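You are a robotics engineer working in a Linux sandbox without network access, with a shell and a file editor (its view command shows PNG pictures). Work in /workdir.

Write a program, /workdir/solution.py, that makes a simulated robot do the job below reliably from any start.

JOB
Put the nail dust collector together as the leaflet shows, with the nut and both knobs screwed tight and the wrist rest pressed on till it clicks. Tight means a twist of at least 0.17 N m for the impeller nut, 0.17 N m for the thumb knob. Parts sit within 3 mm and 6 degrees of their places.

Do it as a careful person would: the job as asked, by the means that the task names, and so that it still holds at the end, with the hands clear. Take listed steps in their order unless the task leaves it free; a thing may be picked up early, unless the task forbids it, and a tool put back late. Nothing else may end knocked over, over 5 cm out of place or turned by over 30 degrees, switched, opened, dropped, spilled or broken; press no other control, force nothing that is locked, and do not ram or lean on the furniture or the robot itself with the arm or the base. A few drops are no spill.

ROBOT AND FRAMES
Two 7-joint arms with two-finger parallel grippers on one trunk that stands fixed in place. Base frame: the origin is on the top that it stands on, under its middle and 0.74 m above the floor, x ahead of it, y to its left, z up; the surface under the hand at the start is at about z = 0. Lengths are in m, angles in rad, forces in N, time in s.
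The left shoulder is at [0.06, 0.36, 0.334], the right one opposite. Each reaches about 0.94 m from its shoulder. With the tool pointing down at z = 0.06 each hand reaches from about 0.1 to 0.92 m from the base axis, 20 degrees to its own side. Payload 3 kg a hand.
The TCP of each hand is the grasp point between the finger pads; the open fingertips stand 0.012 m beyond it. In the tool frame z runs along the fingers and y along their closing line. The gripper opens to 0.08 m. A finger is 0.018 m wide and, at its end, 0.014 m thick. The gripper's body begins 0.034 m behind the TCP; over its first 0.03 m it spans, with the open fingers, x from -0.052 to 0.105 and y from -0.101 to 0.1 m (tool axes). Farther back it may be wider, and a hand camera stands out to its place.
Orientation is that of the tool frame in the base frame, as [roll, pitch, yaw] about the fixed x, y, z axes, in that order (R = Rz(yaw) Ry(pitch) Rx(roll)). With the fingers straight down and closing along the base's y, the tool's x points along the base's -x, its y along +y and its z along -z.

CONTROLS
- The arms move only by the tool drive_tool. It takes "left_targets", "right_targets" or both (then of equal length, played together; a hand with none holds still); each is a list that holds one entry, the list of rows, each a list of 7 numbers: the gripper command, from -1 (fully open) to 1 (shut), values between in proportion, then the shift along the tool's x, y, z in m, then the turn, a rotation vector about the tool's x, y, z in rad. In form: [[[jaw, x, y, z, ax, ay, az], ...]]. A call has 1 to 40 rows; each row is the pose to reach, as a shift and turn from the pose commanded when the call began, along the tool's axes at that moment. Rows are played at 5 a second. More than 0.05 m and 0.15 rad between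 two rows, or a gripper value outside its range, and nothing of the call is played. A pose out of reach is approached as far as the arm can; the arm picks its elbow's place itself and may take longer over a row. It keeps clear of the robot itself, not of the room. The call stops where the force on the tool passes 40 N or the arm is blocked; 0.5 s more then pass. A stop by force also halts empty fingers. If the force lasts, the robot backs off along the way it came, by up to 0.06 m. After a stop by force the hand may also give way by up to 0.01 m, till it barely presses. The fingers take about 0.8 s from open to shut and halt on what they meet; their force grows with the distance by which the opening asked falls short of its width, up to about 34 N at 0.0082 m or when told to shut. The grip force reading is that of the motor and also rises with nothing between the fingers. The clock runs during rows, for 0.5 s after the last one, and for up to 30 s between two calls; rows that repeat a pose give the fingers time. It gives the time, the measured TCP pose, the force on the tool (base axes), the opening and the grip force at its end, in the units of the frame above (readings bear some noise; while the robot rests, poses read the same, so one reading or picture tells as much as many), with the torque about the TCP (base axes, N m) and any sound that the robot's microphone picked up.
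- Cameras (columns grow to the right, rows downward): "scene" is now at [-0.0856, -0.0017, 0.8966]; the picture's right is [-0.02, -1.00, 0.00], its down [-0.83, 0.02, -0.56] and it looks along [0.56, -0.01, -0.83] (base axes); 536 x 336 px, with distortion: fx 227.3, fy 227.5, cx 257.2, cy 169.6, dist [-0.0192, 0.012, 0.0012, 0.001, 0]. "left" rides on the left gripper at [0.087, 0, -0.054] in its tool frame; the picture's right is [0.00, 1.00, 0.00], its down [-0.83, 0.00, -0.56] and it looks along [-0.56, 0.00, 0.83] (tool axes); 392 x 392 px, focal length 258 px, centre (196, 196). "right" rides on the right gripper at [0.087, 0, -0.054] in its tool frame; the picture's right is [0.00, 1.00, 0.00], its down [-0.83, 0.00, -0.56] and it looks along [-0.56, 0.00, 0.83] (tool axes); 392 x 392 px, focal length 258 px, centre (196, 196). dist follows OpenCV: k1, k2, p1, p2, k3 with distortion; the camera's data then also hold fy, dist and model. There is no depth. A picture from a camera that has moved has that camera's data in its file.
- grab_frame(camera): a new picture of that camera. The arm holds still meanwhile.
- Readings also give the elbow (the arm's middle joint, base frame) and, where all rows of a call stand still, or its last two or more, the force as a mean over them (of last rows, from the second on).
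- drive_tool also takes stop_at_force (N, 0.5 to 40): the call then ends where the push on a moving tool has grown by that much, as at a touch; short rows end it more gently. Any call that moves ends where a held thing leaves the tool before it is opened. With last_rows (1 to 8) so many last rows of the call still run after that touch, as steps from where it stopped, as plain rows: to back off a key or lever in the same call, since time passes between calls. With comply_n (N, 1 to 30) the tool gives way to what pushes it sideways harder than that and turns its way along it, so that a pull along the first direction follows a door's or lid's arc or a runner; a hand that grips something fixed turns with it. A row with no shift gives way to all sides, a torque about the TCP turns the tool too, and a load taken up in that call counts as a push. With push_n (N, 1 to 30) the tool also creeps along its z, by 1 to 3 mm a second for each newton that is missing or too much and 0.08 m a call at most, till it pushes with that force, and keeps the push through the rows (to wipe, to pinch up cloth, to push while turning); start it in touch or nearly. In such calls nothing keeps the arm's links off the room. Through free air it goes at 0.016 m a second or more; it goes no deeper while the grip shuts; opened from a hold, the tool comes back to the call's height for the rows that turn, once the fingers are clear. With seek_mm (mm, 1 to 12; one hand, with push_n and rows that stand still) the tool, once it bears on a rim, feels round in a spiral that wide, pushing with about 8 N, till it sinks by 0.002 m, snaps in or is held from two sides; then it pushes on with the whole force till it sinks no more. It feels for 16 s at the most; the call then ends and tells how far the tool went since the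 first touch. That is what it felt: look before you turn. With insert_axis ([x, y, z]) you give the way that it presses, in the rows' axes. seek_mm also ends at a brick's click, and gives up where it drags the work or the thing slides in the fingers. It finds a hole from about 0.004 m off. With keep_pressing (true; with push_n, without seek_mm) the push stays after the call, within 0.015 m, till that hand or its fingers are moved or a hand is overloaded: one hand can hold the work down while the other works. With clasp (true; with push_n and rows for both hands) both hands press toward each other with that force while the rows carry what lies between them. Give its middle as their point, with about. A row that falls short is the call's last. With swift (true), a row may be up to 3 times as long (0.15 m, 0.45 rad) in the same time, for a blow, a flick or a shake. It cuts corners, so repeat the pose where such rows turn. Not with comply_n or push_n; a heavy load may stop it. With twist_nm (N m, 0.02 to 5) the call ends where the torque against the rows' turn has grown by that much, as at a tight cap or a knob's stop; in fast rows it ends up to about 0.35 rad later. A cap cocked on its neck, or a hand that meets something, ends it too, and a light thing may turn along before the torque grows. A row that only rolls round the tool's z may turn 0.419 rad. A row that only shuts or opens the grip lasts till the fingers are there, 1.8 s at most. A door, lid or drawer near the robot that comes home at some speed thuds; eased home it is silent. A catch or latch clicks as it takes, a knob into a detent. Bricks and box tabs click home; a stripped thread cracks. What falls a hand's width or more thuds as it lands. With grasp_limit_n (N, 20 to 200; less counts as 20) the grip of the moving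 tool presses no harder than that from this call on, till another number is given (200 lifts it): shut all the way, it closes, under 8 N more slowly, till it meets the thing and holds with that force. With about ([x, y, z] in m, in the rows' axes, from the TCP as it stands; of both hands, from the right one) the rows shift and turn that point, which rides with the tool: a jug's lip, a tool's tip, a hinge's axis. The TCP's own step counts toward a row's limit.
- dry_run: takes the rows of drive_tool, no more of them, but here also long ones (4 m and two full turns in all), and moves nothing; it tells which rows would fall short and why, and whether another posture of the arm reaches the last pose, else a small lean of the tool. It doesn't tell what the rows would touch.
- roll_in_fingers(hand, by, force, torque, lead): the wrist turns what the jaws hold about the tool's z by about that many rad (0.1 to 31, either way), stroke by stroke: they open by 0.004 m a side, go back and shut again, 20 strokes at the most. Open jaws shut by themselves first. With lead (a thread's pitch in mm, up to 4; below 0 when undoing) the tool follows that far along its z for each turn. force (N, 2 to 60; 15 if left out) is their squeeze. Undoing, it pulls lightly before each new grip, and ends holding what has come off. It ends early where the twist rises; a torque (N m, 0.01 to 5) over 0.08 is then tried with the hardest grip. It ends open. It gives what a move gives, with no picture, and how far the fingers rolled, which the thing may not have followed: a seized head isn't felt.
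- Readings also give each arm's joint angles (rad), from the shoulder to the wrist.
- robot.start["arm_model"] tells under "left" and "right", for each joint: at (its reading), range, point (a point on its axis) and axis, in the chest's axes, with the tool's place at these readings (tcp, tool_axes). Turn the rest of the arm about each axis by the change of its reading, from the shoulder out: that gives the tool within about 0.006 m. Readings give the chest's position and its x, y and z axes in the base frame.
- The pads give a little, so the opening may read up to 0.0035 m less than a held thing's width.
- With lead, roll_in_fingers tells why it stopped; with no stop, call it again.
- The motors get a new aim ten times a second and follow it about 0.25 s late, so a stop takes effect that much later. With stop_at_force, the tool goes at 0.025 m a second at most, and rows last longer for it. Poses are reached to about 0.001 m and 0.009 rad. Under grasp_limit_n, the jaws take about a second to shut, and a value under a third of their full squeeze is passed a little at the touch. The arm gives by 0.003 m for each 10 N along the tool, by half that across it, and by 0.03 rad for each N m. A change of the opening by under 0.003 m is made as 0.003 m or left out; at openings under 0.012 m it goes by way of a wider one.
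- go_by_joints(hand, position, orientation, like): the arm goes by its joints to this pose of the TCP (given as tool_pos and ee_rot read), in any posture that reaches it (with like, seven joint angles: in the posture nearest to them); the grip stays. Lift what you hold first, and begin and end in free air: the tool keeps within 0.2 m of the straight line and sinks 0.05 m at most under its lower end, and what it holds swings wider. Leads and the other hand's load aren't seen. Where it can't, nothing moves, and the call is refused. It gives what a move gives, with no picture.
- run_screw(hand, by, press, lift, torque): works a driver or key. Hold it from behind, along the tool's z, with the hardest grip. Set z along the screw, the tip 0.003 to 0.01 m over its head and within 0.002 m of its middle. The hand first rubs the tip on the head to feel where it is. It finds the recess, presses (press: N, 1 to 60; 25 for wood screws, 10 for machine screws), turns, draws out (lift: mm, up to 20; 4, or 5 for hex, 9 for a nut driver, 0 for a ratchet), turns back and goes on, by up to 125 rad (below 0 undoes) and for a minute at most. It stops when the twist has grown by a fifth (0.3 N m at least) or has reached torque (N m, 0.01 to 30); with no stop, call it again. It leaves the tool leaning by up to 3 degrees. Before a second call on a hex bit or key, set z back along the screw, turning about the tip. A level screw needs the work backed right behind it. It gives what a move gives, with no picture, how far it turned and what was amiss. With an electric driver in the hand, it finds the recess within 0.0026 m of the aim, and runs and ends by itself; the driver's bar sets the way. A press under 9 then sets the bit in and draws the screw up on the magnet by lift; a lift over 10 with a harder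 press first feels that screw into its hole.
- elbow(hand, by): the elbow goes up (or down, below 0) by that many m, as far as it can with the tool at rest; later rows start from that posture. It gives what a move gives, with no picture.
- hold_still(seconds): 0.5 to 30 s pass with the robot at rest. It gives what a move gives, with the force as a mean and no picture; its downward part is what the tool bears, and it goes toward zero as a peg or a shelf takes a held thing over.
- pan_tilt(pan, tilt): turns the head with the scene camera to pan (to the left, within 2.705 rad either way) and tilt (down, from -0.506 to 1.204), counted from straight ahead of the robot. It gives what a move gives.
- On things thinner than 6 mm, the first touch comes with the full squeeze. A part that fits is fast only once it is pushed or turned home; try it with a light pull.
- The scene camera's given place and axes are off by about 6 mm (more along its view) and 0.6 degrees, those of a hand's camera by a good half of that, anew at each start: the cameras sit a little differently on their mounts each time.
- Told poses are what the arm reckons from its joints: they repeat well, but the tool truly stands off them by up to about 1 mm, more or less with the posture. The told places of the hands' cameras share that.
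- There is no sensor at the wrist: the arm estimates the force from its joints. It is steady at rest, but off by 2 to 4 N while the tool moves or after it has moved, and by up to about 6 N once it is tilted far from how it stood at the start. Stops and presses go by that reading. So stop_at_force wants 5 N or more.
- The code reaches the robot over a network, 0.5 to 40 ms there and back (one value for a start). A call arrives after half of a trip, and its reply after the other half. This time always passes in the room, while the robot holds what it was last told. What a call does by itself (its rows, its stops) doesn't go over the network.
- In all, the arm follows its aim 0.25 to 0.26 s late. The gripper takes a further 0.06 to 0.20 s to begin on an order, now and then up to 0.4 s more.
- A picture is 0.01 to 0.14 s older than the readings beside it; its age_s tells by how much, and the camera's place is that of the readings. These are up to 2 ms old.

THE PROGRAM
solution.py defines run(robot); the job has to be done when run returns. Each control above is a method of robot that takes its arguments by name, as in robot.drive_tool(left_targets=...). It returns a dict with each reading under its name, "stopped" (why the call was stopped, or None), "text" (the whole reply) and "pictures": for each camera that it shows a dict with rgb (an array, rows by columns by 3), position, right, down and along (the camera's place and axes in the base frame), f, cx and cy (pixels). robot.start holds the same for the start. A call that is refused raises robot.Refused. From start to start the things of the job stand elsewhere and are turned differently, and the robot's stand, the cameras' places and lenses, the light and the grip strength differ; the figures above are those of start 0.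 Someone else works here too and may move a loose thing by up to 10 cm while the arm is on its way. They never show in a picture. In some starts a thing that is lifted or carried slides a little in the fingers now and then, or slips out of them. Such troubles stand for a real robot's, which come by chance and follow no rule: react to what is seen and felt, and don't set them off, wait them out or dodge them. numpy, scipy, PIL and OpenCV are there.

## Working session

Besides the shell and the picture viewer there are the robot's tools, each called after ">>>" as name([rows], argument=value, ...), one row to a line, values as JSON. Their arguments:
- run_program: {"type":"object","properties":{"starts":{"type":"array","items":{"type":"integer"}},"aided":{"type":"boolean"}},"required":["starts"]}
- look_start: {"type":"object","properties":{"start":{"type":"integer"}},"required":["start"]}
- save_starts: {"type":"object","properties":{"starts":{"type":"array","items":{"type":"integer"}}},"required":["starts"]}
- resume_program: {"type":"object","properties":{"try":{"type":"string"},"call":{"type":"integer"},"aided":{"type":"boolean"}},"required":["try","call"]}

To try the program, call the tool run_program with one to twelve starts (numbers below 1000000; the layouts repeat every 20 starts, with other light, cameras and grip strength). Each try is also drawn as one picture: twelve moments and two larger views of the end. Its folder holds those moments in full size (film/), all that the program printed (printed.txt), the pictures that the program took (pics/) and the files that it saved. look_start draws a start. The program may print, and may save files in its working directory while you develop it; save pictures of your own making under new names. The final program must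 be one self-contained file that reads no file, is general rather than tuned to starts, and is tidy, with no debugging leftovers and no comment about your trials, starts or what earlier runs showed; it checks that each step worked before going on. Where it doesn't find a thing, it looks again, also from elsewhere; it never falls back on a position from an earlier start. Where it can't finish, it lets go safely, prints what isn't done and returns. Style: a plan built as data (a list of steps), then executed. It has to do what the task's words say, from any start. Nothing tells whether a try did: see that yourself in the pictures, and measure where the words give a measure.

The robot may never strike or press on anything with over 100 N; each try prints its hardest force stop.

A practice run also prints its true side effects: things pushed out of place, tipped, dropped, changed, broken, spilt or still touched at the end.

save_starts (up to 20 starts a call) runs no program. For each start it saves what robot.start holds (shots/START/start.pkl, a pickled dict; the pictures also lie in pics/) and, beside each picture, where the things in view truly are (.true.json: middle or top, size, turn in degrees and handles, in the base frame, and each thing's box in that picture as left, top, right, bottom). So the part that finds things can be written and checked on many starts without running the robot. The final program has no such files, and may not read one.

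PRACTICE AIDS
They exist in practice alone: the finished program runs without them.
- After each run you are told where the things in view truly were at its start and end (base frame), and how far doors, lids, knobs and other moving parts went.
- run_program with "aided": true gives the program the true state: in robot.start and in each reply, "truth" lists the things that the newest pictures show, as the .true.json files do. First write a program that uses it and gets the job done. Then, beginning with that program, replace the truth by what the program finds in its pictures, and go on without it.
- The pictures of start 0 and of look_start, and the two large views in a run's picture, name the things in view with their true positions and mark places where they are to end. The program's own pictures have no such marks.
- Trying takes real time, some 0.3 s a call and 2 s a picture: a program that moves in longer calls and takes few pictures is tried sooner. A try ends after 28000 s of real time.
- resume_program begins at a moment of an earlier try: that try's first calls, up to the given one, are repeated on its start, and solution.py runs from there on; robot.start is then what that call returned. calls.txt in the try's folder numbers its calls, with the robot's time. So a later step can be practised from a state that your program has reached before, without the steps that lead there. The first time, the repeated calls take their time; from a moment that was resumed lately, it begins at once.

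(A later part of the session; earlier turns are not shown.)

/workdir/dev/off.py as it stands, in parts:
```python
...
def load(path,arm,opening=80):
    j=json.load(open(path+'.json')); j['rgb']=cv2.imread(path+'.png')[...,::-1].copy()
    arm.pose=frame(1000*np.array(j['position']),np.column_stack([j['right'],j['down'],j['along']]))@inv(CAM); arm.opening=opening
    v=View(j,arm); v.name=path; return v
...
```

>>> run_program(starts=[25,10,11,13,14,15,16,19], aided=true)

```text
start 25: the program ran to its end; ended at 1573 s after 736 calls; force stops 0; side effects: none; picture: runs/021_start25/film.png
truly, at the start (base frame, m): collector housing middle [0.479, -0.078, 0.038], turned 87.0 degrees; fan impeller middle [0.446, -0.335, 0.016], turned 100.0 degrees; pleated filter middle [0.47, 0.269, 0.021], turned 90.0 degrees; top grille middle [0.643, 0.358, 0.02], turned -170.0 degrees; impeller nut middle [0.427, -0.236, 0.011], turned -51.0 degrees; thumb knob middle [0.511, -0.185, 0.014], turned -140.0 degrees; thumb knob middle [0.62, -0.205, 0.014], turned 7.0 degrees; wrist rest middle [0.571, -0.424, 0.017], turned 109.0 degrees; impeller board middle [0.524, -0.349, 0.003], turned 81.0 degrees; filter board middle [0.548, 0.27, 0.003], turned 90.0 degrees; dust collector leaflet middle [0.248, -0.005, 0.133], turned 90.0 degrees
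truly, at the end (base frame, m): collector housing middle [0.476, -0.078, 0.038], turned 89.0 degrees; pleated filter middle [0.455, -0.077, 0.069], turned 89.0 degrees; top grille middle [0.455, -0.078, 0.075], turned 89.0 degrees; thumb knob middle [0.448, -0.334, 0.02], turned 135.0 degrees; thumb knob middle [0.456, -0.001, 0.077], turned -82.0 degrees; wrist rest middle [0.571, -0.424, 0.017], turned 109.0 degrees; impeller board middle [0.524, -0.349, 0.003], turned 81.0 degrees; filter board middle [0.548, 0.27, 0.003], turned 90.0 degrees; dust collector leaflet middle [0.248, -0.005, 0.133], turned 90.0 degrees
impeller on the shaft: the impeller slipped out of the fingers
filter in its pocket: the filter slipped out of the fingers
grille over the studs: the grille slipped out of the fingers
grille over the studs: the grille slipped out of the fingers
first knob tight: the knob slipped out of the fingers
second knob tight: the right arm fell short of its goal
while letting go: the right arm fell short of its goal
while letting go: the right arm fell short of its goal
while letting go: the right arm fell short of its goal
second knob tight: the right arm fell short of its goal
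while letting go: the right arm fell short of its goal
while letting go: the right arm fell short of its goal
while letting go: the right arm fell short of its goal
second knob tight: the right arm fell short of its goal
while letting go: the right arm fell short of its goal
while letting go: the right arm fell short of its goal
while letting go: the right arm fell short of its goal
second knob tight: the right arm fell short of its goal
while letting go: the right arm fell short of its goal
while letting go: the right arm fell short of its goal
while letting go: the right arm fell short of its goal
second knob tight: the right arm fell short of its goal
while letting go: the right arm fell short of its goal
while letting go: the right arm fell short of its goal
while letting go: the right arm fell short of its goal
Not done: second knob tight, wrist rest clicked on

start 10: the program ran to its end; ended at 734 s after 386 calls; force stops 0; side effects: none; picture: runs/021_start10/film.png
truly, at the start (base frame, m): collector housing middle [0.453, 0.034, 0.038], turned 78.0 degrees; fan impeller middle [0.321, -0.321, 0.016], turned -60.0 degrees; pleated filter middle [0.356, 0.405, 0.021], turned -81.0 degrees; top grille middle [0.521, 0.43, 0.021], turned -91.0 degrees; impeller nut middle [0.529, -0.179, 0.014], turned 171.0 degrees; thumb knob middle [0.425, -0.115, 0.014], turned 118.0 degrees; thumb knob middle [0.33, -0.134, 0.014], turned -122.0 degrees; wrist rest middle [0.501, -0.333, 0.017], turned 113.0 degrees; filter board middle [0.451, 0.355, 0.003], turned 91.0 degrees; impeller board middle [0.442, -0.238, 0.003], turned 82.0 degrees
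truly, at the end (base frame, m): collector housing middle [0.453, 0.034, 0.038], turned 78.0 degrees; fan impeller middle [0.322, -0.32, 0.016], turned -67.0 degrees; pleated filter middle [0.356, 0.405, 0.021], turned -81.0 degrees; top grille middle [0.521, 0.43, 0.021], turned -91.0 degrees; impeller nut middle [0.529, -0.179, 0.014], turned 171.0 degrees; thumb knob middle [0.425, -0.115, 0.014], turned 118.0 degrees; thumb knob middle [0.33, -0.134, 0.014], turned -122.0 degrees; wrist rest middle [0.501, -0.333, 0.017], turned 113.0 degrees; filter board middle [0.451, 0.355, 0.003], turned 91.0 degrees; impeller board middle [0.442, -0.238, 0.003], turned 82.0 degrees
impeller on the shaft: the right arm fell short of its goal
while letting go: the right arm fell short of its goal
impeller on the shaft: the right arm fell short of its goal
impeller on the shaft: the right arm fell short of its goal
while letting go: the right arm fell short of its goal
while letting go: the right arm fell short of its goal
impeller on the shaft: the right arm fell short of its goal
while letting go: the right arm fell short of its goal
impeller on the shaft: the right arm fell short of its goal
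while letting go: the right arm fell short of its goal
while letting go: the right arm fell short of its goal
Not done: impeller on the shaft, impeller nut tight, filter in its pocket, grille over the studs, first knob tight, second knob tight, wrist rest clicked on

start 11: the program ran to its end; ended at 732 s after 330 calls; force stops 0; side effects: none; picture: runs/021_start11/film.png
truly, at the start (base frame, m): collector housing middle [0.46, 0.01, 0.038], turned 90.0 degrees; fan impeller middle [0.459, -0.387, 0.016], turned 125.0 degrees; pleated filter middle [0.416, 0.301, 0.021], turned 95.0 degrees; top grille middle [0.581, 0.377, 0.02], turned 9.0 degrees; impeller nut middle [0.508, -0.262, 0.014], turned -57.0 degrees; thumb knob middle [0.498, -0.209, 0.02], turned -31.0 degrees; thumb knob middle [0.589, -0.243, 0.02], turned 119.0 degrees; wrist rest middle [0.398, -0.216, 0.016], turned 119.0 degrees; impeller board middle [0.533, -0.289, 0.003], turned 101.0 degrees; filter board middle [0.494, 0.307, 0.003], turned 95.0 degrees
truly, at the end (base frame, m): collector housing middle [0.459, 0.01, 0.038], turned 90.0 degrees; fan impeller middle [0.437, 0.01, 0.026], turned 89.0 degrees; pleated filter middle [0.416, 0.301, 0.021], turned 95.0 degrees; top grille middle [0.581, 0.377, 0.02], turned 9.0 degrees; impeller nut middle [0.437, 0.01, 0.043], turned -31.0 degrees; thumb knob middle [0.498, -0.209, 0.02], turned -32.0 degrees; thumb knob middle [0.589, -0.243, 0.02], turned 119.0 degrees; wrist rest middle [0.402, -0.212, 0.016], turned 112.0 degrees; dust collector leaflet middle [0.198, -0.004, 0.133], turned 99.0 degrees; filter board middle [0.494, 0.307, 0.003], turned 95.0 degrees; impeller board middle [0.533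, -0.289, 0.003], turned 101.0 degrees
impeller on the shaft: the impeller slipped out of the fingers
impeller nut tight: the nut slipped out of the fingers
impeller nut tight: the right arm fell short of its goal
while letting go: the right arm fell short of its goal
while letting go: the right arm fell short of its goal
while letting go: the right arm fell short of its goal
impeller nut tight: the right arm fell short of its goal
while letting go: the right arm fell short of its goal
while letting go: the right arm fell short of its goal
while letting go: the right arm fell short of its goal
impeller nut tight: the right arm fell short of its goal
while letting go: the right arm fell short of its goal
while letting go: the right arm fell short of its goal
while letting go: the right arm fell short of its goal
impeller nut tight: the right arm fell short of its goal
while letting go: the right arm fell short of its goal
while letting go: the right arm fell short of its goal
while letting go: the right arm fell short of its goal
Not done: impeller nut tight, filter in its pocket, grille over the studs, first knob tight, second knob tight, wrist rest clicked on

start 13: the program ran to its end; ended at 519 s after 262 calls; force stops 0; side effects: none; picture: runs/021_start13/film.png
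truly, at the start (base frame, m): collector housing middle [0.495, -0.155, 0.038], turned 98.0 degrees; fan impeller middle [0.429, -0.498, 0.015], turned 5.0 degrees; pleated filter middle [0.451, 0.259, 0.021], turned 76.0 degrees; top grille middle [0.604, 0.154, 0.021], turned 82.0 degrees; impeller nut middle [0.488, -0.353, 0.014], turned 105.0 degrees; thumb knob middle [0.556, -0.539, 0.014], turned 147.0 degrees; thumb knob middle [0.652, -0.302, 0.014], turned 151.0 degrees; wrist rest middle [0.606, -0.399, 0.017], turned 49.0 degrees; impeller board middle [0.528, -0.401, 0.003], turned 84.0 degrees; filter board middle [0.531, 0.163, 0.003], turned 82.0 degrees; dust collector leaflet middle [0.249, -0.167, 0.133], turned 86.0 degrees
truly, at the end (base frame, m): collector housing middle [0.495, -0.155, 0.038], turned 98.0 degrees; fan impeller middle [0.453, -0.309, 0.021], turned 92.0 degrees; pleated filter middle [0.451, 0.259, 0.021], turned 76.0 degrees; top grille middle [0.604, 0.154, 0.021], turned 82.0 degrees; impeller nut middle [0.488, -0.353, 0.014], turned 106.0 degrees; thumb knob middle [0.556, -0.539, 0.014], turned 147.0 degrees; thumb knob middle [0.652, -0.302, 0.014], turned 151.0 degrees; wrist rest middle [0.606, -0.399, 0.017], turned 49.0 degrees; impeller board middle [0.528, -0.401, 0.003], turned 84.0 degrees; dust collector leaflet middle [0.249, -0.167, 0.133], turned 86.0 degrees
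impeller on the shaft: the impeller slipped out of the fingers
impeller on the shaft: there is no room to grip the impeller
impeller on the shaft: there is no room to grip the impeller
impeller on the shaft: there is no room to grip the impeller
impeller on the shaft: there is no room to grip the impeller
Not done: impeller on the shaft, impeller nut tight, filter in its pocket, grille over the studs, first knob tight, second knob tight, wrist rest clicked on

start 14: the program ran to its end; ended at 3134 s after 1739 calls; force stops 0; side effects: none; picture: runs/021_start14/film.png
truly, at the start (base frame, m): collector housing middle [0.538, -0.067, 0.038], turned 84.0 degrees; fan impeller middle [0.526, -0.44, 0.016], turned -152.0 degrees; pleated filter middle [0.462, 0.287, 0.021], turned 85.0 degrees; top grille middle [0.612, 0.273, 0.021], turned 85.0 degrees; impeller nut middle [0.476, -0.283, 0.014], turned -134.0 degrees; thumb knob middle [0.567, -0.202, 0.014], turned 160.0 degrees; thumb knob middle [0.471, -0.211, 0.014], turned 169.0 degrees; wrist rest middle [0.617, -0.349, 0.017], turned 92.0 degrees; impeller board middle [0.529, -0.337, 0.003], turned 92.0 degrees; filter board middle [0.539, 0.28, 0.003], turned 85.0 degrees; dust collector leaflet middle [0.242, 0.051, 0.133], turned 99.0 degrees
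truly, at the end (base frame, m): collector housing middle [0.535, -0.069, 0.038], turned 84.0 degrees; pleated filter middle [0.513, -0.066, 0.069], turned 84.0 degrees; top grille middle [0.514, -0.066, 0.075], turned 84.0 degrees; thumb knob middle [0.505, -0.143, 0.077], turned -162.0 degrees; thumb knob middle [0.521, 0.01, 0.077], turned 143.0 degrees; wrist rest middle [0.68, -0.124, 0.011], turned -82.0 degrees; impeller board middle [0.529, -0.337, 0.003], turned 92.0 degrees; filter board middle [0.539, 0.28, 0.003], turned 85.0 degrees
impeller on the shaft: the impeller slipped out of the fingers
impeller nut tight: the nut slipped out of the fingers
filter in its pocket: the filter slipped out of the fingers
grille over the studs: the grille slipped out of the fingers
grille over the studs: the grille slipped out of the fingers
first knob tight: the knob slipped out of the fingers
second knob tight: the right arm fell short of its goal
while letting go: the right arm fell short of its goal
while letting go: the right arm fell short of its goal
while letting go: the right arm fell short of its goal
second knob tight: the knob slipped out of the fingers
second knob tight: the knob slipped out of the fingers
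second knob tight: the right arm fell short of its goal
wrist rest clicked on: the wrist rest slipped out of the fingers
wrist rest clicked on: the wrist rest does not find its seat
wrist rest clicked on: the wrist rest does not find its seat
wrist rest clicked on: the wrist rest does not find its seat
wrist rest clicked on: the wrist rest slipped out of the fingers
Not done: wrist rest clicked on

start 15: the program ran to its end; ended at 577 s after 304 calls; force stops 0; side effects: none; picture: runs/021_start15/film.png
truly, at the start (base frame, m): collector housing middle [0.528, -0.164, 0.038], turned 82.0 degrees; fan impeller middle [0.43, -0.494, 0.016], turned 11.0 degrees; pleated filter middle [0.494, 0.169, 0.021], turned 92.0 degrees; top grille middle [0.645, 0.173, 0.021], turned 92.0 degrees; impeller nut middle [0.647, -0.511, 0.008], turned -177.0 degrees; thumb knob middle [0.538, -0.412, 0.02], turned -110.0 degrees; thumb knob middle [0.599, -0.524, 0.02], turned 2.0 degrees; wrist rest middle [0.614, -0.374, 0.016], turned 112.0 degrees; filter board middle [0.572, 0.171, 0.003], turned 92.0 degrees; impeller board middle [0.504, -0.434, 0.003], turned 95.0 degrees; dust collector leaflet middle [0.263, -0.102, 0.133], turned 92.0 degrees
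truly, at the end (base frame, m): 
impeller on the shaft: the impeller slipped out of the fingers
impeller on the shaft: the fingers did not close on the impeller as they should
impeller on the shaft: the fingers did not close on the impeller as they should
impeller on the shaft: the fingers did not close on the impeller as they should
impeller on the shaft: the fingers did not close on the impeller as they should
Not done: impeller on the shaft, impeller nut tight, filter in its pocket, grille over the studs, first knob tight, second knob tight, wrist rest clicked on

start 16: the program ran to its end; ended at 951 s after 435 calls; force stops 0; side effects: none; picture: runs/021_start16/film.png
truly, at the start (base frame, m): collector housing middle [0.549, 0.041, 0.038], turned 97.0 degrees; fan impeller middle [0.498, -0.338, 0.015], turned -108.0 degrees; pleated filter middle [0.463, 0.346, 0.021], turned 90.0 degrees; top grille middle [0.658, 0.423, 0.02], turned 27.0 degrees; impeller nut middle [0.472, -0.142, 0.014], turned -170.0 degrees; thumb knob middle [0.643, -0.102, 0.014], turned 168.0 degrees; thumb knob middle [0.585, -0.298, 0.02], turned -158.0 degrees; wrist rest middle [0.61, -0.224, 0.017], turned -8.0 degrees; impeller board middle [0.548, -0.228, 0.003], turned 89.0 degrees; filter board middle [0.541, 0.346, 0.003], turned 90.0 degrees; dust collector leaflet middle [0.233, -0.005, 0.133], turned 79.0 degrees
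truly, at the end (base frame, m): collector housing middle [0.549, 0.041, 0.038], turned 97.0 degrees; fan impeller middle [0.519, -0.095, 0.038], turned 17.0 degrees; pleated filter middle [0.463, 0.346, 0.021], turned 90.0 degrees; top grille middle [0.658, 0.423, 0.02], turned 27.0 degrees; impeller nut middle [0.471, -0.142, 0.014], turned -170.0 degrees; thumb knob middle [0.643, -0.102, 0.014], turned 168.0 degrees; thumb knob middle [0.585, -0.298, 0.02], turned -158.0 degrees; wrist rest middle [0.61, -0.224, 0.017], turned -8.0 degrees; filter board middle [0.541, 0.346, 0.003], turned 90.0 degrees; impeller board middle [0.548, -0.228, 0.003], turned 89.0 degrees
impeller on the shaft: the impeller slipped out of the fingers
impeller on the shaft: the impeller is not to be found
impeller on the shaft: there is no room to grip the impeller
impeller on the shaft: the impeller is not to be found
impeller on the shaft: the impeller is not to be found
Not done: impeller on the shaft, impeller nut tight, filter in its pocket, grille over the studs, first knob tight, second knob tight, wrist rest clicked on

start 19: the program ran to its end; ended at 981 s after 473 calls; force stops 0; side effects: none; picture: runs/021_start19/film.png
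truly, at the start (base frame, m): collector housing middle [0.453, -0.017, 0.038], turned 77.0 degrees; fan impeller middle [0.423, -0.347, 0.016], turned -179.0 degrees; pleated filter middle [0.429, 0.391, 0.021], turned 9.0 degrees; top grille middle [0.584, 0.311, 0.021], turned 82.0 degrees; impeller nut middle [0.402, -0.258, 0.012], turned -178.0 degrees; thumb knob middle [0.432, -0.135, 0.014], turned 104.0 degrees; thumb knob middle [0.502, -0.381, 0.02], turned 169.0 degrees; wrist rest middle [0.536, -0.246, 0.017], turned -91.0 degrees; impeller board middle [0.52, -0.283, 0.003], turned 96.0 degrees; filter board middle [0.512, 0.321, 0.003], turned 82.0 degrees; dust collector leaflet middle [0.192, 0.044, 0.133], turned 81.0 degrees
truly, at the end (base frame, m): collector housing middle [0.453, -0.017, 0.038], turned 77.0 degrees; fan impeller middle [0.431, -0.011, 0.026], turned -139.0 degrees; pleated filter middle [0.429, 0.391, 0.021], turned 9.0 degrees; top grille middle [0.584, 0.311, 0.021], turned 82.0 degrees; impeller nut middle [0.431, -0.012, 0.043], turned 87.0 degrees; thumb knob middle [0.502, -0.381, 0.02], turned 169.0 degrees; wrist rest middle [0.536, -0.246, 0.017], turned -91.0 degrees; dust collector leaflet middle [0.192, 0.044, 0.133], turned 81.0 degrees; impeller board middle [0.52, -0.283, 0.003], turned 96.0 degrees; filter board middle [0.512, 0.321, 0.003], turned 82.0 degrees
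impeller on the shaft: the impeller slipped out of the fingers
impeller nut tight: the fingers did not close on the nut as they should
impeller nut tight: the nut slipped out of the fingers
impeller nut tight: the right arm fell short of its goal
while letting go: the right arm fell short of its goal
while letting go: the right arm fell short of its goal
while letting go: the right arm fell short of its goal
impeller nut tight: the right arm fell short of its goal
while letting go: the right arm fell short of its goal
while letting go: the right arm fell short of its goal
while letting go: the right arm fell short of its goal
impeller nut tight: the right arm fell short of its goal
while letting go: the right arm fell short of its goal
while letting go: the right arm fell short of its goal
while letting go: the right arm fell short of its goal
Not done: impeller nut tight, filter in its pocket, grille over the studs, first knob tight, second knob tight, wrist rest clicked on
```

```bash
cd /workdir; for r in 25 10 11 14 19; do echo == $r; grep -a -m1 -B5 -A3 "SETBACK.*fell short" runs/021_start$r/log.txt | sed 's/ f\[[^]]*\] m\[[^]]*\]//' | cut -c1-330; done
```

```text
== 25
[ 711 1550.1]    drive r n2  (441.4 -334.6 27.7 h-179.7 t29.8) w22.7 q5-7[2.688, 0.382, 0.995]~-0.12 e179 
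[ 712 1551.2]    drive r n2  (441.5 -334.6 27.6 h-179.7 t29.8) w34.7 q5-7[2.688, 0.382, 0.995]~-0.12 e179 
[ 713 1552.4]    drive r n3  (421.4 -335.0 62.7 h-179.7 t29.8) w34.7 q5-7[2.676, 0.302, 0.951]~-0.19 e153 
[ 714 1555.5]    drive r n20  (429.2 -333.9 71.8 h97.7 t19.5) w34.7 q5-7[2.796, -0.049, 2.011]~-0.60 e75 right hand out of reach, approached as far as the arm can: row 13 (row 13: joint 3, 7 at its end (1 is at the shoulder); short by 0.003 m and 0.122 rad)
[ 715 1556.4]    drive r n12  (429.6 -333.6 72.2 h90.0 t18.7) w34.7 q5-7[2.848, -0.077, 2.08]~-0.60 e71 right hand out of reach, approached as far as the arm can: row 2 (row 2: joint 3, 5, 7 at its end (1 is at the shoulder); short by 0.001 m and 0.105 rad)
[ 715 1556.4] SETBACK the right arm fell short of its goal
[ 715 1556.4] let_go
[ 716 1557.5]    drive r n3  (429.1 -333.5 112.4 h90.1 t18.7) w34.7 q5-7[2.875, -0.182, 2.018]~-1.16 e59 
[ 717 1558.3]    drive r n15  (430.0 -337.1 120.5 h87.6 t18.7) w34.7 q5-7[2.873, -0.208, 2.058]~-1.13 e65 right hand out of reach, approached as far as the arm can: row 1 (row 1: joint 3, 5, 7 at its end (1 is at the shoulder); short by 0.01 m and 0.07 rad)
== 10
[  73  127.5]  -> pick load (0.1 0.0 22.4 h0.0 t0.0)
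[  73  127.5] insert right impeller on the shaft
[  74  132.9]    drive r n20  (321.5 -321.0 84.8 h17.2 t6.9) w26.2 q5-7[1.59, 0.562, -1.215]~-0.35 e199 right hand out of reach, approached as far as the arm can: row 20 (row 20: joint 4 at its end (1 is at the shoulder); short by 0.003 m and 0.122 rad)
[  75  133.8]    drive r n20  (322.5 -321.9 86.0 h29.9 t6.8) w26.2 q5-7[1.592, 0.595, -1.429]~-0.57 e210 right hand out of reach, approached as far as the arm can: row 2 (row 2: joint 4 at its end (1 is at the shoulder); short by 0.002 m and 0.052 rad)
[  76  134.8]    drive r n6  (322.6 -323.1 86.6 h42.0 t7.0) w26.2 q5-7[1.609, 0.644, -1.646]~-0.80 e225 right hand out of reach, approached as far as the arm can: row 2 (row 2: joint 4 at its end (1 is at the shoulder); short by 0.003 m and 0.07 rad)
[  76  134.8] SETBACK the right arm fell short of its goal
[  76  134.8] let_go
[  77  135.5]    drive r n3  (323.7 -323.0 88.4 h41.8 t7.0) w26.2 q5-7[1.588, 0.627, -1.637]~-0.79 e217 right hand out of reach, approached as far as the arm can: row 1 (row 1: joint 4 at its end (1 is at the shoulder); short by 0.018 m and 0.0 rad)
[  77  135.5] put_down right
== 11
[ 285  695.7] look_at_seat right impeller nut tight
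[ 286  696.9]    drive r n3  (436.2 9.9 91.5 h-98.5 t0.1) w36.4 q5-7[0.616, 0.579, 2.07]~-3.79 e105 
[ 287  698.2]    drive r n2  (436.3 10.0 91.5 h-98.5 t0.1) w79.9 q5-7[0.616, 0.579, 2.07]~-3.79 e105 
[ 287  698.2] sight right
[ 288  700.1]    drive r n13  (436.9 9.0 96.0 h-117.4 t0.3) w79.9 q5-7[1.211, 0.988, 2.07]~-3.45 e263 right hand out of reach, approached as far as the arm can: row 3 (row 3: the arm would meet the robot's body; short by 0.001 m and 0.052 rad)
[ 288  700.1] SETBACK the right arm fell short of its goal
[ 288  700.1] let_go
[ 289  700.9]    drive r n3  (437.1 9.0 106.4 h-117.4 t0.3) w79.9 q5-7[1.206, 1.016, 2.072]~-3.45 e268 right hand out of reach, approached as far as the arm can: row 1 (row 1: the arm would meet the robot's body; short by 0.01 m and 0.0 rad)
[ 290  702.4]    drive r n20  (436.7 9.5 106.9 h-117.4 t0.3) w79.9 q5-7[1.203, 1.016, 2.075]~-3.45 e267 right hand out of reach, approached as far as the arm can: row 1 (row 1: the arm would meet the robot's body; short by 0.017 m and 0.14 rad)
== 14
[ 755 1697.1]    drive r n2  (527.0 -189.8 79.9 h-94.9 t29.9) w25.2 q5-7[1.059, 0.41, 0.937]~1.12 e34 
[ 756 1701.6]    drive r n20  (501.5 -235.7 80.3 h39.0 t23.2) w25.2 q5-7[0.969, -0.206, -1.426]~-1.34 e110 
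[ 757 1706.2]    drive r n20  (476.8 -280.9 80.2 h173.3 t29.2) w25.2 q5-7[0.382, -0.567, -3.122]~-0.92 e40 
[ 758 1707.1]    drive r n2  (474.7 -283.1 79.9 h-179.9 t29.9) w25.2 q5-7[0.236, -0.571, -3.072]~-0.96 e57 
[ 759 1708.0]    drive r n2  (474.9 -282.9 75.9 h-179.9 t29.9) w25.2 q5-7[0.045, -0.571, -2.875]~-0.91 e78 right hand out of reach, approached as far as the arm can: row 1 (row 1: joint 6 at its end (1 is at the shoulder); short by 0.018 m and 0.0 rad)
[ 759 1708.0] SETBACK the right arm fell short of its goal
[ 759 1708.0] let_go
[ 760 1709.1]    drive r n3  (475.5 -283.4 115.5 h-179.8 t30.1) w25.2 q5-7[0.175, -0.447, -3.004]~-1.49 e69 
[ 760 1709.1] put_down right
== 19
[ 438  952.8] look_at_seat right impeller nut tight
[ 439  953.9]    drive r n3  (431.1 -12.2 91.4 h-94.8 t0.2) w37.2 q5-7[0.464, 0.508, 2.08]~-3.88 e74 
[ 440  955.3]    drive r n2  (431.2 -12.3 91.3 h-94.8 t0.2) w79.4 q5-7[0.463, 0.508, 2.08]~-3.88 e74 
[ 440  955.3] sight right
[ 441  957.4]    drive r n13  (432.3 -12.6 97.7 h-119.9 t0.1) w79.4 q5-7[1.222, 0.979, 2.07]~-3.44 e267 right hand out of reach, approached as far as the arm can: row 4 (row 4: the arm would meet the robot's body; short by 0.001 m and 0.087 rad)
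[ 441  957.4] SETBACK the right arm fell short of its goal
[ 441  957.4] let_go
[ 442  958.3]    drive l n2  (470.0 469.5 329.5 h0.1 t0.2) w36.0 q5-7[-0.229, 1.061, -0.073]~-0.26 e67 
[ 443  959.8]    drive r n3  (431.4 -11.6 111.4 h-119.8 t0.1) w79.4 q5-7[1.218, 1.021, 2.073]~-3.44 e274 right hand out of reach, approached as far as the arm can: row 1 (row 1: the arm would meet the robot's body; short by 0.007 m and 0.0 rad)
```

```bash
cd /workdir && python3 - <<'E'
import pickle,numpy as np
s=pickle.load(open('shots/0/start.pkl','rb'))
for side in ('left','right'):
    m=s['arm_model'][side]
    for k,v in m.items(): print(side,k,np.round(np.array(v),3).tolist())
print([k for k in s.keys()])
E
grep -a -h "REFUSED" runs/02[01]_*/log.txt | cut -c1-250 | sort | uniq -c | sort -rn | head -5; tail -3 runs/021_start10/calls.txt | cut -c1-300
```

```text
left at [0.437, 0.099, 0.059, 1.911, -0.006, 1.131, 0.497]
left range [[-2.862, 2.862], [-1.728, 1.728], [-2.862, 2.862], [0.105, 3.037], [-2.862, 2.862], [-0.576, 3.124], [-3.648, 2.077]]
left point [[0.06, 0.36, 0.0], [0.06, 0.36, 0.0], [0.088, 0.347, 0.314], [0.16, 0.308, 0.306], [0.497, 0.126, 0.218], [0.497, 0.126, 0.218], [0.574, 0.084, 0.111]]
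left axis [[0.0, 0.0, -1.0], [0.423, 0.906, 0.0], [-0.09, 0.042, -0.995], [0.475, 0.88, -0.006], [-0.795, 0.432, 0.425], [0.477, 0.879, -0.0], [-0.0, 0.0, 1.0]]
384 728.5 s drive_tool
385 732.9 s drive_tool
386 734.2 s elbowTraceback (most recent call last):
    return bound(*args, **kwds)
numpy._core._exceptions._UFuncOutputCastingError: Cannot cast ufunc 'multiply' output from dtype('float64') to dtype('bool') with casting rule 'same_kind'

During handling of the above exception, another exception occurred:

Traceback (most recent call last):
  File "<stdin>", line 5, in <module>
numpy._core._exceptions._UFuncOutputCastingError: Cannot cast ufunc 'multiply' output from dtype('float64') to dtype('bool') with casting rule 'same_kind'
```

```bash
cd /workdir && ls . dev dev/src* src 2>/dev/null | head -100 && cat dev/build.sh && wc -l src/* 2>/dev/null
```

```text
.:
__pycache__
dev
pics
runs
shots
solution.py
src
start0
sv

dev:
build.sh
crops.py
cs.py
d1.py
d10.py
d2.py
d3.py
d4.py
d5.py
d6.py
d7.py
d8.py
d9.py
ed.py
full.py
geo.py
inject.py
layer.py
lg.py
m1.py
m2.py
mont.py
off.py
src_v1
src_v2
t1.py
t2.py
x1.py
x2.py
x3.py
x4.py
x5.py
x6.py
xlib.py

dev/src_v1:
1_geometry.py
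2_things.py
3_vision.py
4_arm.py
5_job.py

dev/src_v2:
1_geometry.py
2_things.py
3_vision.py
4_arm.py
5_job.py

src:
1_geometry.py
2_things.py
3_vision.py
4_arm.py
5_job.py
#!/bin/sh
# build.sh [extra files]: join the sources (and practice layers) into solution.py
cd /workdir && cat src/[0-9]_*.py "$@" > solution.py && python3 -m py_compile solution.py && wc -l solution.py
  171 src/1_geometry.py
  145 src/2_things.py
  215 src/3_vision.py
  172 src/4_arm.py
  658 src/5_job.py
 1361 total
```

```bash
cd /workdir && cat src/1_geometry.py src/2_things.py
```

```text
"""Put the nail dust collector together with two arms and their hand cameras.

Things are found in pictures from above and measured by fitting their edges in closer
ones. Each step of PLAN fetches a part, sets it on its seat, makes it fast and checks it;
a step that meets a setback begins again from what the cameras then show.

Lengths are in mm, angles in rad, and poses are 4 x 4 matrices.
"""
import copy
import itertools
from dataclasses import dataclass
from functools import lru_cache
from typing import Callable, Optional

import cv2
import numpy as np
from numpy.linalg import inv, norm
from scipy.spatial.transform import Rotation


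class Setback(Exception):
    """Something did not go as it should; the step can be tried again."""


# ---------------------------------------------------------------- poses and shapes

def shift(x=0.0, y=0.0, z=0.0):
    pose = np.eye(4)
    pose[:3, 3] = x, y, z
    return pose


def turn(x=0.0, y=0.0, z=0.0):
    """The pose that turns by this rotation vector."""
    pose = np.eye(4)
    pose[:3, :3] = Rotation.from_rotvec([x, y, z]).as_matrix()
    return pose


def frame(position, axes):
    pose = shift(*position)
    pose[:3, :3] = Rotation.from_matrix(axes).as_matrix()
    return pose


def apply(pose, points):
    return np.asarray(points, float) @ pose[:3, :3].T + pose[:3, 3]


def rotvec(pose):
    return Rotation.from_matrix(pose[:3, :3]).as_rotvec()


def tilt(pose):
    """The angle between the pose's z axis and that of its frame."""
    return np.arccos(np.clip(pose[2, 2], -1, 1))


def swing(pose):
    """The shortest turn that takes the frame's z axis to the pose's."""
    axis = np.array([-pose[1, 2], pose[0, 2], 0.0])
    return turn(*axis / norm(axis) * tilt(pose)) if norm(axis) > 1e-9 else turn(y=tilt(pose))


def heading(pose):
    """The turn about its own z axis that the pose has beside its swing."""
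    return rotvec(inv(swing(pose)) @ pose)[2]


def level(pose):
    return shift(*pose[:3, 3]) @ turn(z=heading(pose))


def unit(vector):
    return vector / norm(vector)


def around(count):
    return np.arange(count) * 2 * np.pi / count


def circle(z, diameter, x=0.0, y=0.0, corners=24):
    radius = diameter / 2 * (1 + (np.pi / corners) ** 2 / 3)
    angles = around(corners)
    return np.column_stack([x + radius * np.cos(angles), y + radius * np.sin(angles),
                            np.full(corners, z)])


def oblong(z, length, width, radius=0.0, x=0.0, y=0.0):
    """A level rectangle with rounded corners, anticlockwise."""
    points = []
    for quarter, (sx, sy) in enumerate(((1, 1), (-1, 1), (-1, -1), (1, -1))):
        for angle in (quarter + np.linspace(0, 1, 5 if radius else 1)) * np.pi / 2:
            points.append([x + sx * (length / 2 - radius) + radius * np.cos(angle),
                           y + sy * (width / 2 - radius) + radius * np.sin(angle), z])
    return np.array(points)


def rod(bottom, top, *args, **kwargs):
    return [circle(z, *args, **kwargs) for z in (bottom, top)]


def block(bottom, top, *args, **kwargs):
    return [oblong(z, *args, **kwargs) for z in (bottom, top)]


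class Shape:
    """Convex solids less convex hollows, each a stack of rings, and lines on their faces."""

    def __init__(self, solids, hollows=(), lines=()):
        up = np.array([0.0, 0.0, 1.0])
        self.solids, self.hollows, edges = [], [], []
        for number, rings in enumerate([*solids, *hollows]):
            rings = np.array(rings)
            ahead = np.roll(rings, -1, axis=1)
            sides = np.cross(ahead[:-1] - rings[:-1], rings[1:] - rings[:-1])
            sides /= norm(sides, axis=2, keepdims=True)
            normals = np.vstack([*sides, -up, up])
            offsets = (normals * np.vstack([*rings[:-1], rings[0, 0], rings[-1, 0]])).sum(1)
            if number >= len(solids):
                self.hollows.append((normals, offsets))
                continue
            self.solids.append((normals, offsets))
            cap = np.broadcast_to(up, rings[:1].shape)
            faces = np.concatenate([-cap, sides, cap])
            edges += [np.stack([rings, ahead, faces[:-1], faces[1:]], 2).reshape(-1, 4, 3),
                      np.stack([rings[:-1], rings[1:], np.roll(sides, 1, axis=1), sides],
                               2).reshape(-1, 4, 3)]
        for line in lines:
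            cap = np.broadcast_to(up, line.shape)
            edges.append(np.stack([line, np.roll(line, -1, axis=0), cap, -cap], 1))
        self.start, self.end, self.face, self.next_face = np.vstack(edges).transpose(1, 0, 2)
        self.middle = (self.start.min(0) + self.start.max(0)) / 2
        self.radius = norm(self.start - self.middle, axis=1).max()
        self.points = np.vstack([self.along(7)[0], np.unique(self.start, axis=0)])

    def along(self, spacing, chosen=slice(None)):
        """Points at this spacing along the chosen edges, and the edges' directions there."""
        start, run = self.start[chosen], (self.end - self.start)[chosen]
        length = norm(run, axis=1)
        reached = np.concatenate([[0], np.cumsum(length)])
        way = np.arange(spacing / 2, reached[-1], spacing)
        edge = np.searchsorted(reached, way) - 1
        direction = run[edge] / length[edge, None]
        return start[edge] + direction * (way - reached[edge])[:, None], direction

    def outline(self, eye, spacing):
        """Points and directions along the silhouettes, sharp edges and lines seen from eye."""
        facing = ((eye - self.start) * self.face).sum(1) > 0
        next_facing = ((eye - self.start) * self.next_face).sum(1) > 0
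        sharp = (self.face * self.next_face).sum(1) < 0.5
        return self.along(spacing, (facing != next_facing) | (facing & sharp))

    def distance(self, points):
        """About how far the points are outside the shape."""
        result = np.min([(points @ n.T - d).max(-1) for n, d in self.solids], axis=0)
        for normals, offsets in self.hollows:
            result = np.maximum(result, -(points @ normals[:-1].T - offsets[:-1]).max(-1))
        return result

    def hides(self, points, eye):
        """Whether the shape stands between each point and the eye."""
        thickness = np.zeros(len(points))
        for sign, bodies in ((1, self.solids), (-1, self.hollows)):
            for normals, offsets in bodies:
                rate = (eye - points) @ normals.T + 1e-9
                crossing = (offsets - 0.3 * sign - points @ normals.T) / rate
                enters = np.where(rate < 0, crossing, 0).max(1)
                leaves = np.where(rate > 0, crossing, 1).min(1)
                thickness += sign * np.maximum(leaves - enters, 0)
        return thickness * norm(eye - points, axis=1) > 0.2


# ---------------------------------------------------------------- the things of the job

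@dataclass(eq=False)
class Kind:
    """A sort of thing. Its frame has the origin under its middle and z up, as assembled."""
    name: str
    shape: Shape
    pattern: list = ()          # rings that mark it out from above; the first has its colour
    tint: Callable = None       # from brightness, redness and blueness to 'may be its colour'
    turns: int = 0              # how often it looks the same in a full turn; 0 if it is round
    grip: tuple = None          # how far down the fingers may reach, and the width there
    stem: tuple = None          # how far up they may reach from its foot, and the width there
    slack: float = 0.0          # how far along its x a grip may lie from the middle


@dataclass(eq=False)
class Thing:
    kind: Kind
    pose: np.ndarray
    support: float = 0.0        # the share of its edges that the pictures bear out
    score: float = 0.0          # the edges borne out, less a price for each one looked for
    seen_from: np.ndarray = None

    @property
    def middle(self):
        return apply(self.pose, self.kind.shape.middle)

    def distance(self, points):
        return self.kind.shape.distance(apply(inv(self.pose), points))

    def hides(self, points, eye):
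        return self.kind.shape.hides(apply(inv(self.pose), points), apply(inv(self.pose), eye))

    def covers(self, other):
        """Whether the other thing's middle lies within this one's outline, seen from above."""
        return bool(self.distance([*other.middle[:2], self.pose[2, 3] + 2]) < 6)

    def gap(self, other, limit=25):
        """About how far apart the two things are, up to the limit."""
        for one, two in ((self, other), (other, self)):
            points = apply(one.pose, one.kind.shape.points)
            points = points[norm(points - two.middle, axis=1) < two.kind.shape.radius + limit]
            if len(points):
                limit = min(limit, two.distance(points).min())
        return limit


def grey(bright, red, blue):
    return (abs(blue) < 0.2) & (abs(red) < 0.16)


STUD, PEG_X, PEG_Y, DECK = 77.5, 50.0, -94.0, 60.0

HOUSING = Kind(
    'housing',
    Shape([block(5, 58, 184, 190, 14.7, y=-22) + [oblong(DECK, 180, 186, 12.7, y=-22)],
           rod(16, 47, 5, corners=8),
           *[rod(DECK, 75, 5, x=side * STUD, corners=8) for side in (1, -1)],
           *[block(DECK, 68, 8, 8, x=side * PEG_X, y=PEG_Y) for side in (1, -1)]],
          hollows=[block(54, DECK, 116, 116), rod(12, 54, 103.6)],
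          lines=[oblong(58.5, 116, 116, 3), circle(54, 103.6, corners=48), circle(16, 40)]),
    [oblong(58, 184, 190, 14.7, y=-22), circle(58, 103.6, corners=48)], grey, turns=1)

LEAFLET = Kind(
    'leaflet', Shape([[oblong(0, 420, 193, y=96.5), oblong(265, 420, 10, y=128)]]),
    [oblong(0, 420, 60, y=30), oblong(0, 420, 1)], grey, turns=1)

IMPELLER = Kind(
    'impeller', Shape([rod(0, 2, 92, corners=48), rod(2, 20, 28)], lines=[circle(20, 6.8)]),
    [circle(2, 92, corners=48)], lambda bright, red, blue: red + 0.6 * blue > 0.07,
    grip=(10.5, 28))

NUT = Kind('nut', Shape([rod(2.5, 14.4, 24.5), rod(0, 2.5, 13)], lines=[circle(0, 6)]),
           grip=(3.5, 24.4), stem=(11, 24.4))

KNOB = Kind('knob', Shape([rod(14.2, 26.2, 24.5), rod(0, 14.2, 13.5)], lines=[circle(0, 6)]),
            grip=(14.5, 24.4), stem=(12.7, 13.3))

SMALL = Kind('nut or knob', Shape([rod(0, 30, 32, corners=12)]), [circle(17, 24.4)],
             lambda bright, red, blue: bright > 0)

FILTER = Kind(
    'filter',
    Shape([block(0, 15.5, 114, 114, 3), block(15.5, 29, 35.6, 5.8)],
          lines=[oblong(15.5, 106.6, 50.4, y=side * 28.1) for side in (1, -1)]),
    [oblong(15.5, 114, 114), oblong(15.5, 106, 106)],
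    lambda bright, red, blue: cv2.dilate(np.uint8(blue - red > 0.3), np.ones((21, 21))),
    turns=2, grip=(17.5, 5.8), slack=8)

GRILLE = Kind(
    'grille',
    Shape([block(0, 14, 127.5, 127.5, 5), block(14, 30, 55, 19, 3), block(0, 4, 178, 21, 4)],
          lines=[circle(4, 7, x=side * STUD) for side in (1, -1)]),
    [oblong(14, 127.5, 127.5, 5), *[oblong(14, 25, 21, x=side * 76.5) for side in (1, -1)]],
    lambda bright, red, blue: (bright < 130) & (abs(blue) < 0.2),
    turns=2, grip=(17, 19.5), slack=15)

REST = Kind(
    'wrist rest',
    Shape([[oblong(0, 146, 29.5, 11.5), *block(4.5, 18.5, 150.5, 34, 13.5),
            oblong(23, 140.5, 23.5, 8.5)]]),
    [oblong(18, 150, 34, 13.5)], lambda bright, red, blue: (red < -0.08) & (red + blue < -0.13),
    turns=2, grip=(12.3, 34), slack=40)


@lru_cache(maxsize=None)
def finger(opening, side):
    inside = side * opening / 2
    return [block(-7, 12, 18, 14, y=inside + side * 7),
            [*block(-34, -22, 21, 17, y=inside + side * 18.5),
             oblong(-7, 18, 15, y=inside + side * 7.5)]]


@lru_cache(maxsize=None)
def hand(opening):
    """The fingers, the gripper's body, its camera and the wrist, in the tool frame."""
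    return Kind('hand', Shape([*finger(opening, 1), *finger(opening, -1),
                               block(-110, -34, 60, 204), block(-80, -38, 26, 28, x=-41),
                               block(-85, -34, 78, 52, x=68), rod(-270, -110, 110, corners=8)]))


def resting_poses(guess, kind, askew):
    """The ways in which a part may lie where something was spotted, askew at any height."""
    middle, leans = kind.shape.middle, [(0, 0)]
    if kind.stem:
        leans += [(np.pi, 0), *itertools.product([np.pi / 2], around(8)),
                  *itertools.product([0.55, np.pi - 0.45], around(4))]
    elif askew:
        leans += itertools.product([0.25, 0.55], around(8))
    sight = np.array([0, 0, 1]) if guess.seen_from is None else guess.seen_from - guess.middle
    heights = range(2, 75, 10 if kind.stem else 18) if askew else [guess.pose[2, 3]]
    return [Thing(kind, shift(*(height - guess.pose[2, 3]) * sight / sight[2]) @ guess.pose
                  @ shift(z=12 if lean == np.pi / 2 else middle[2])
                  @ turn(z=way) @ turn(y=lean) @ turn(z=quarter - way) @ shift(*-middle))
            for height in heights for lean, way in leans
            for quarter in (around(4)[:2] if kind in (FILTER, GRILLE) else [0])]


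def both_ways_up(thing, kind):
    """A nut or knob with its knurled head where this one has it, either way up."""
    head = thing.pose @ shift(z=2 * thing.kind.shape.middle[2] - 6)
    return [Thing(kind, head @ turn(y=angle) @ shift(z=6 - 2 * kind.shape.middle[2]))
            for angle in (0, np.pi)]
```

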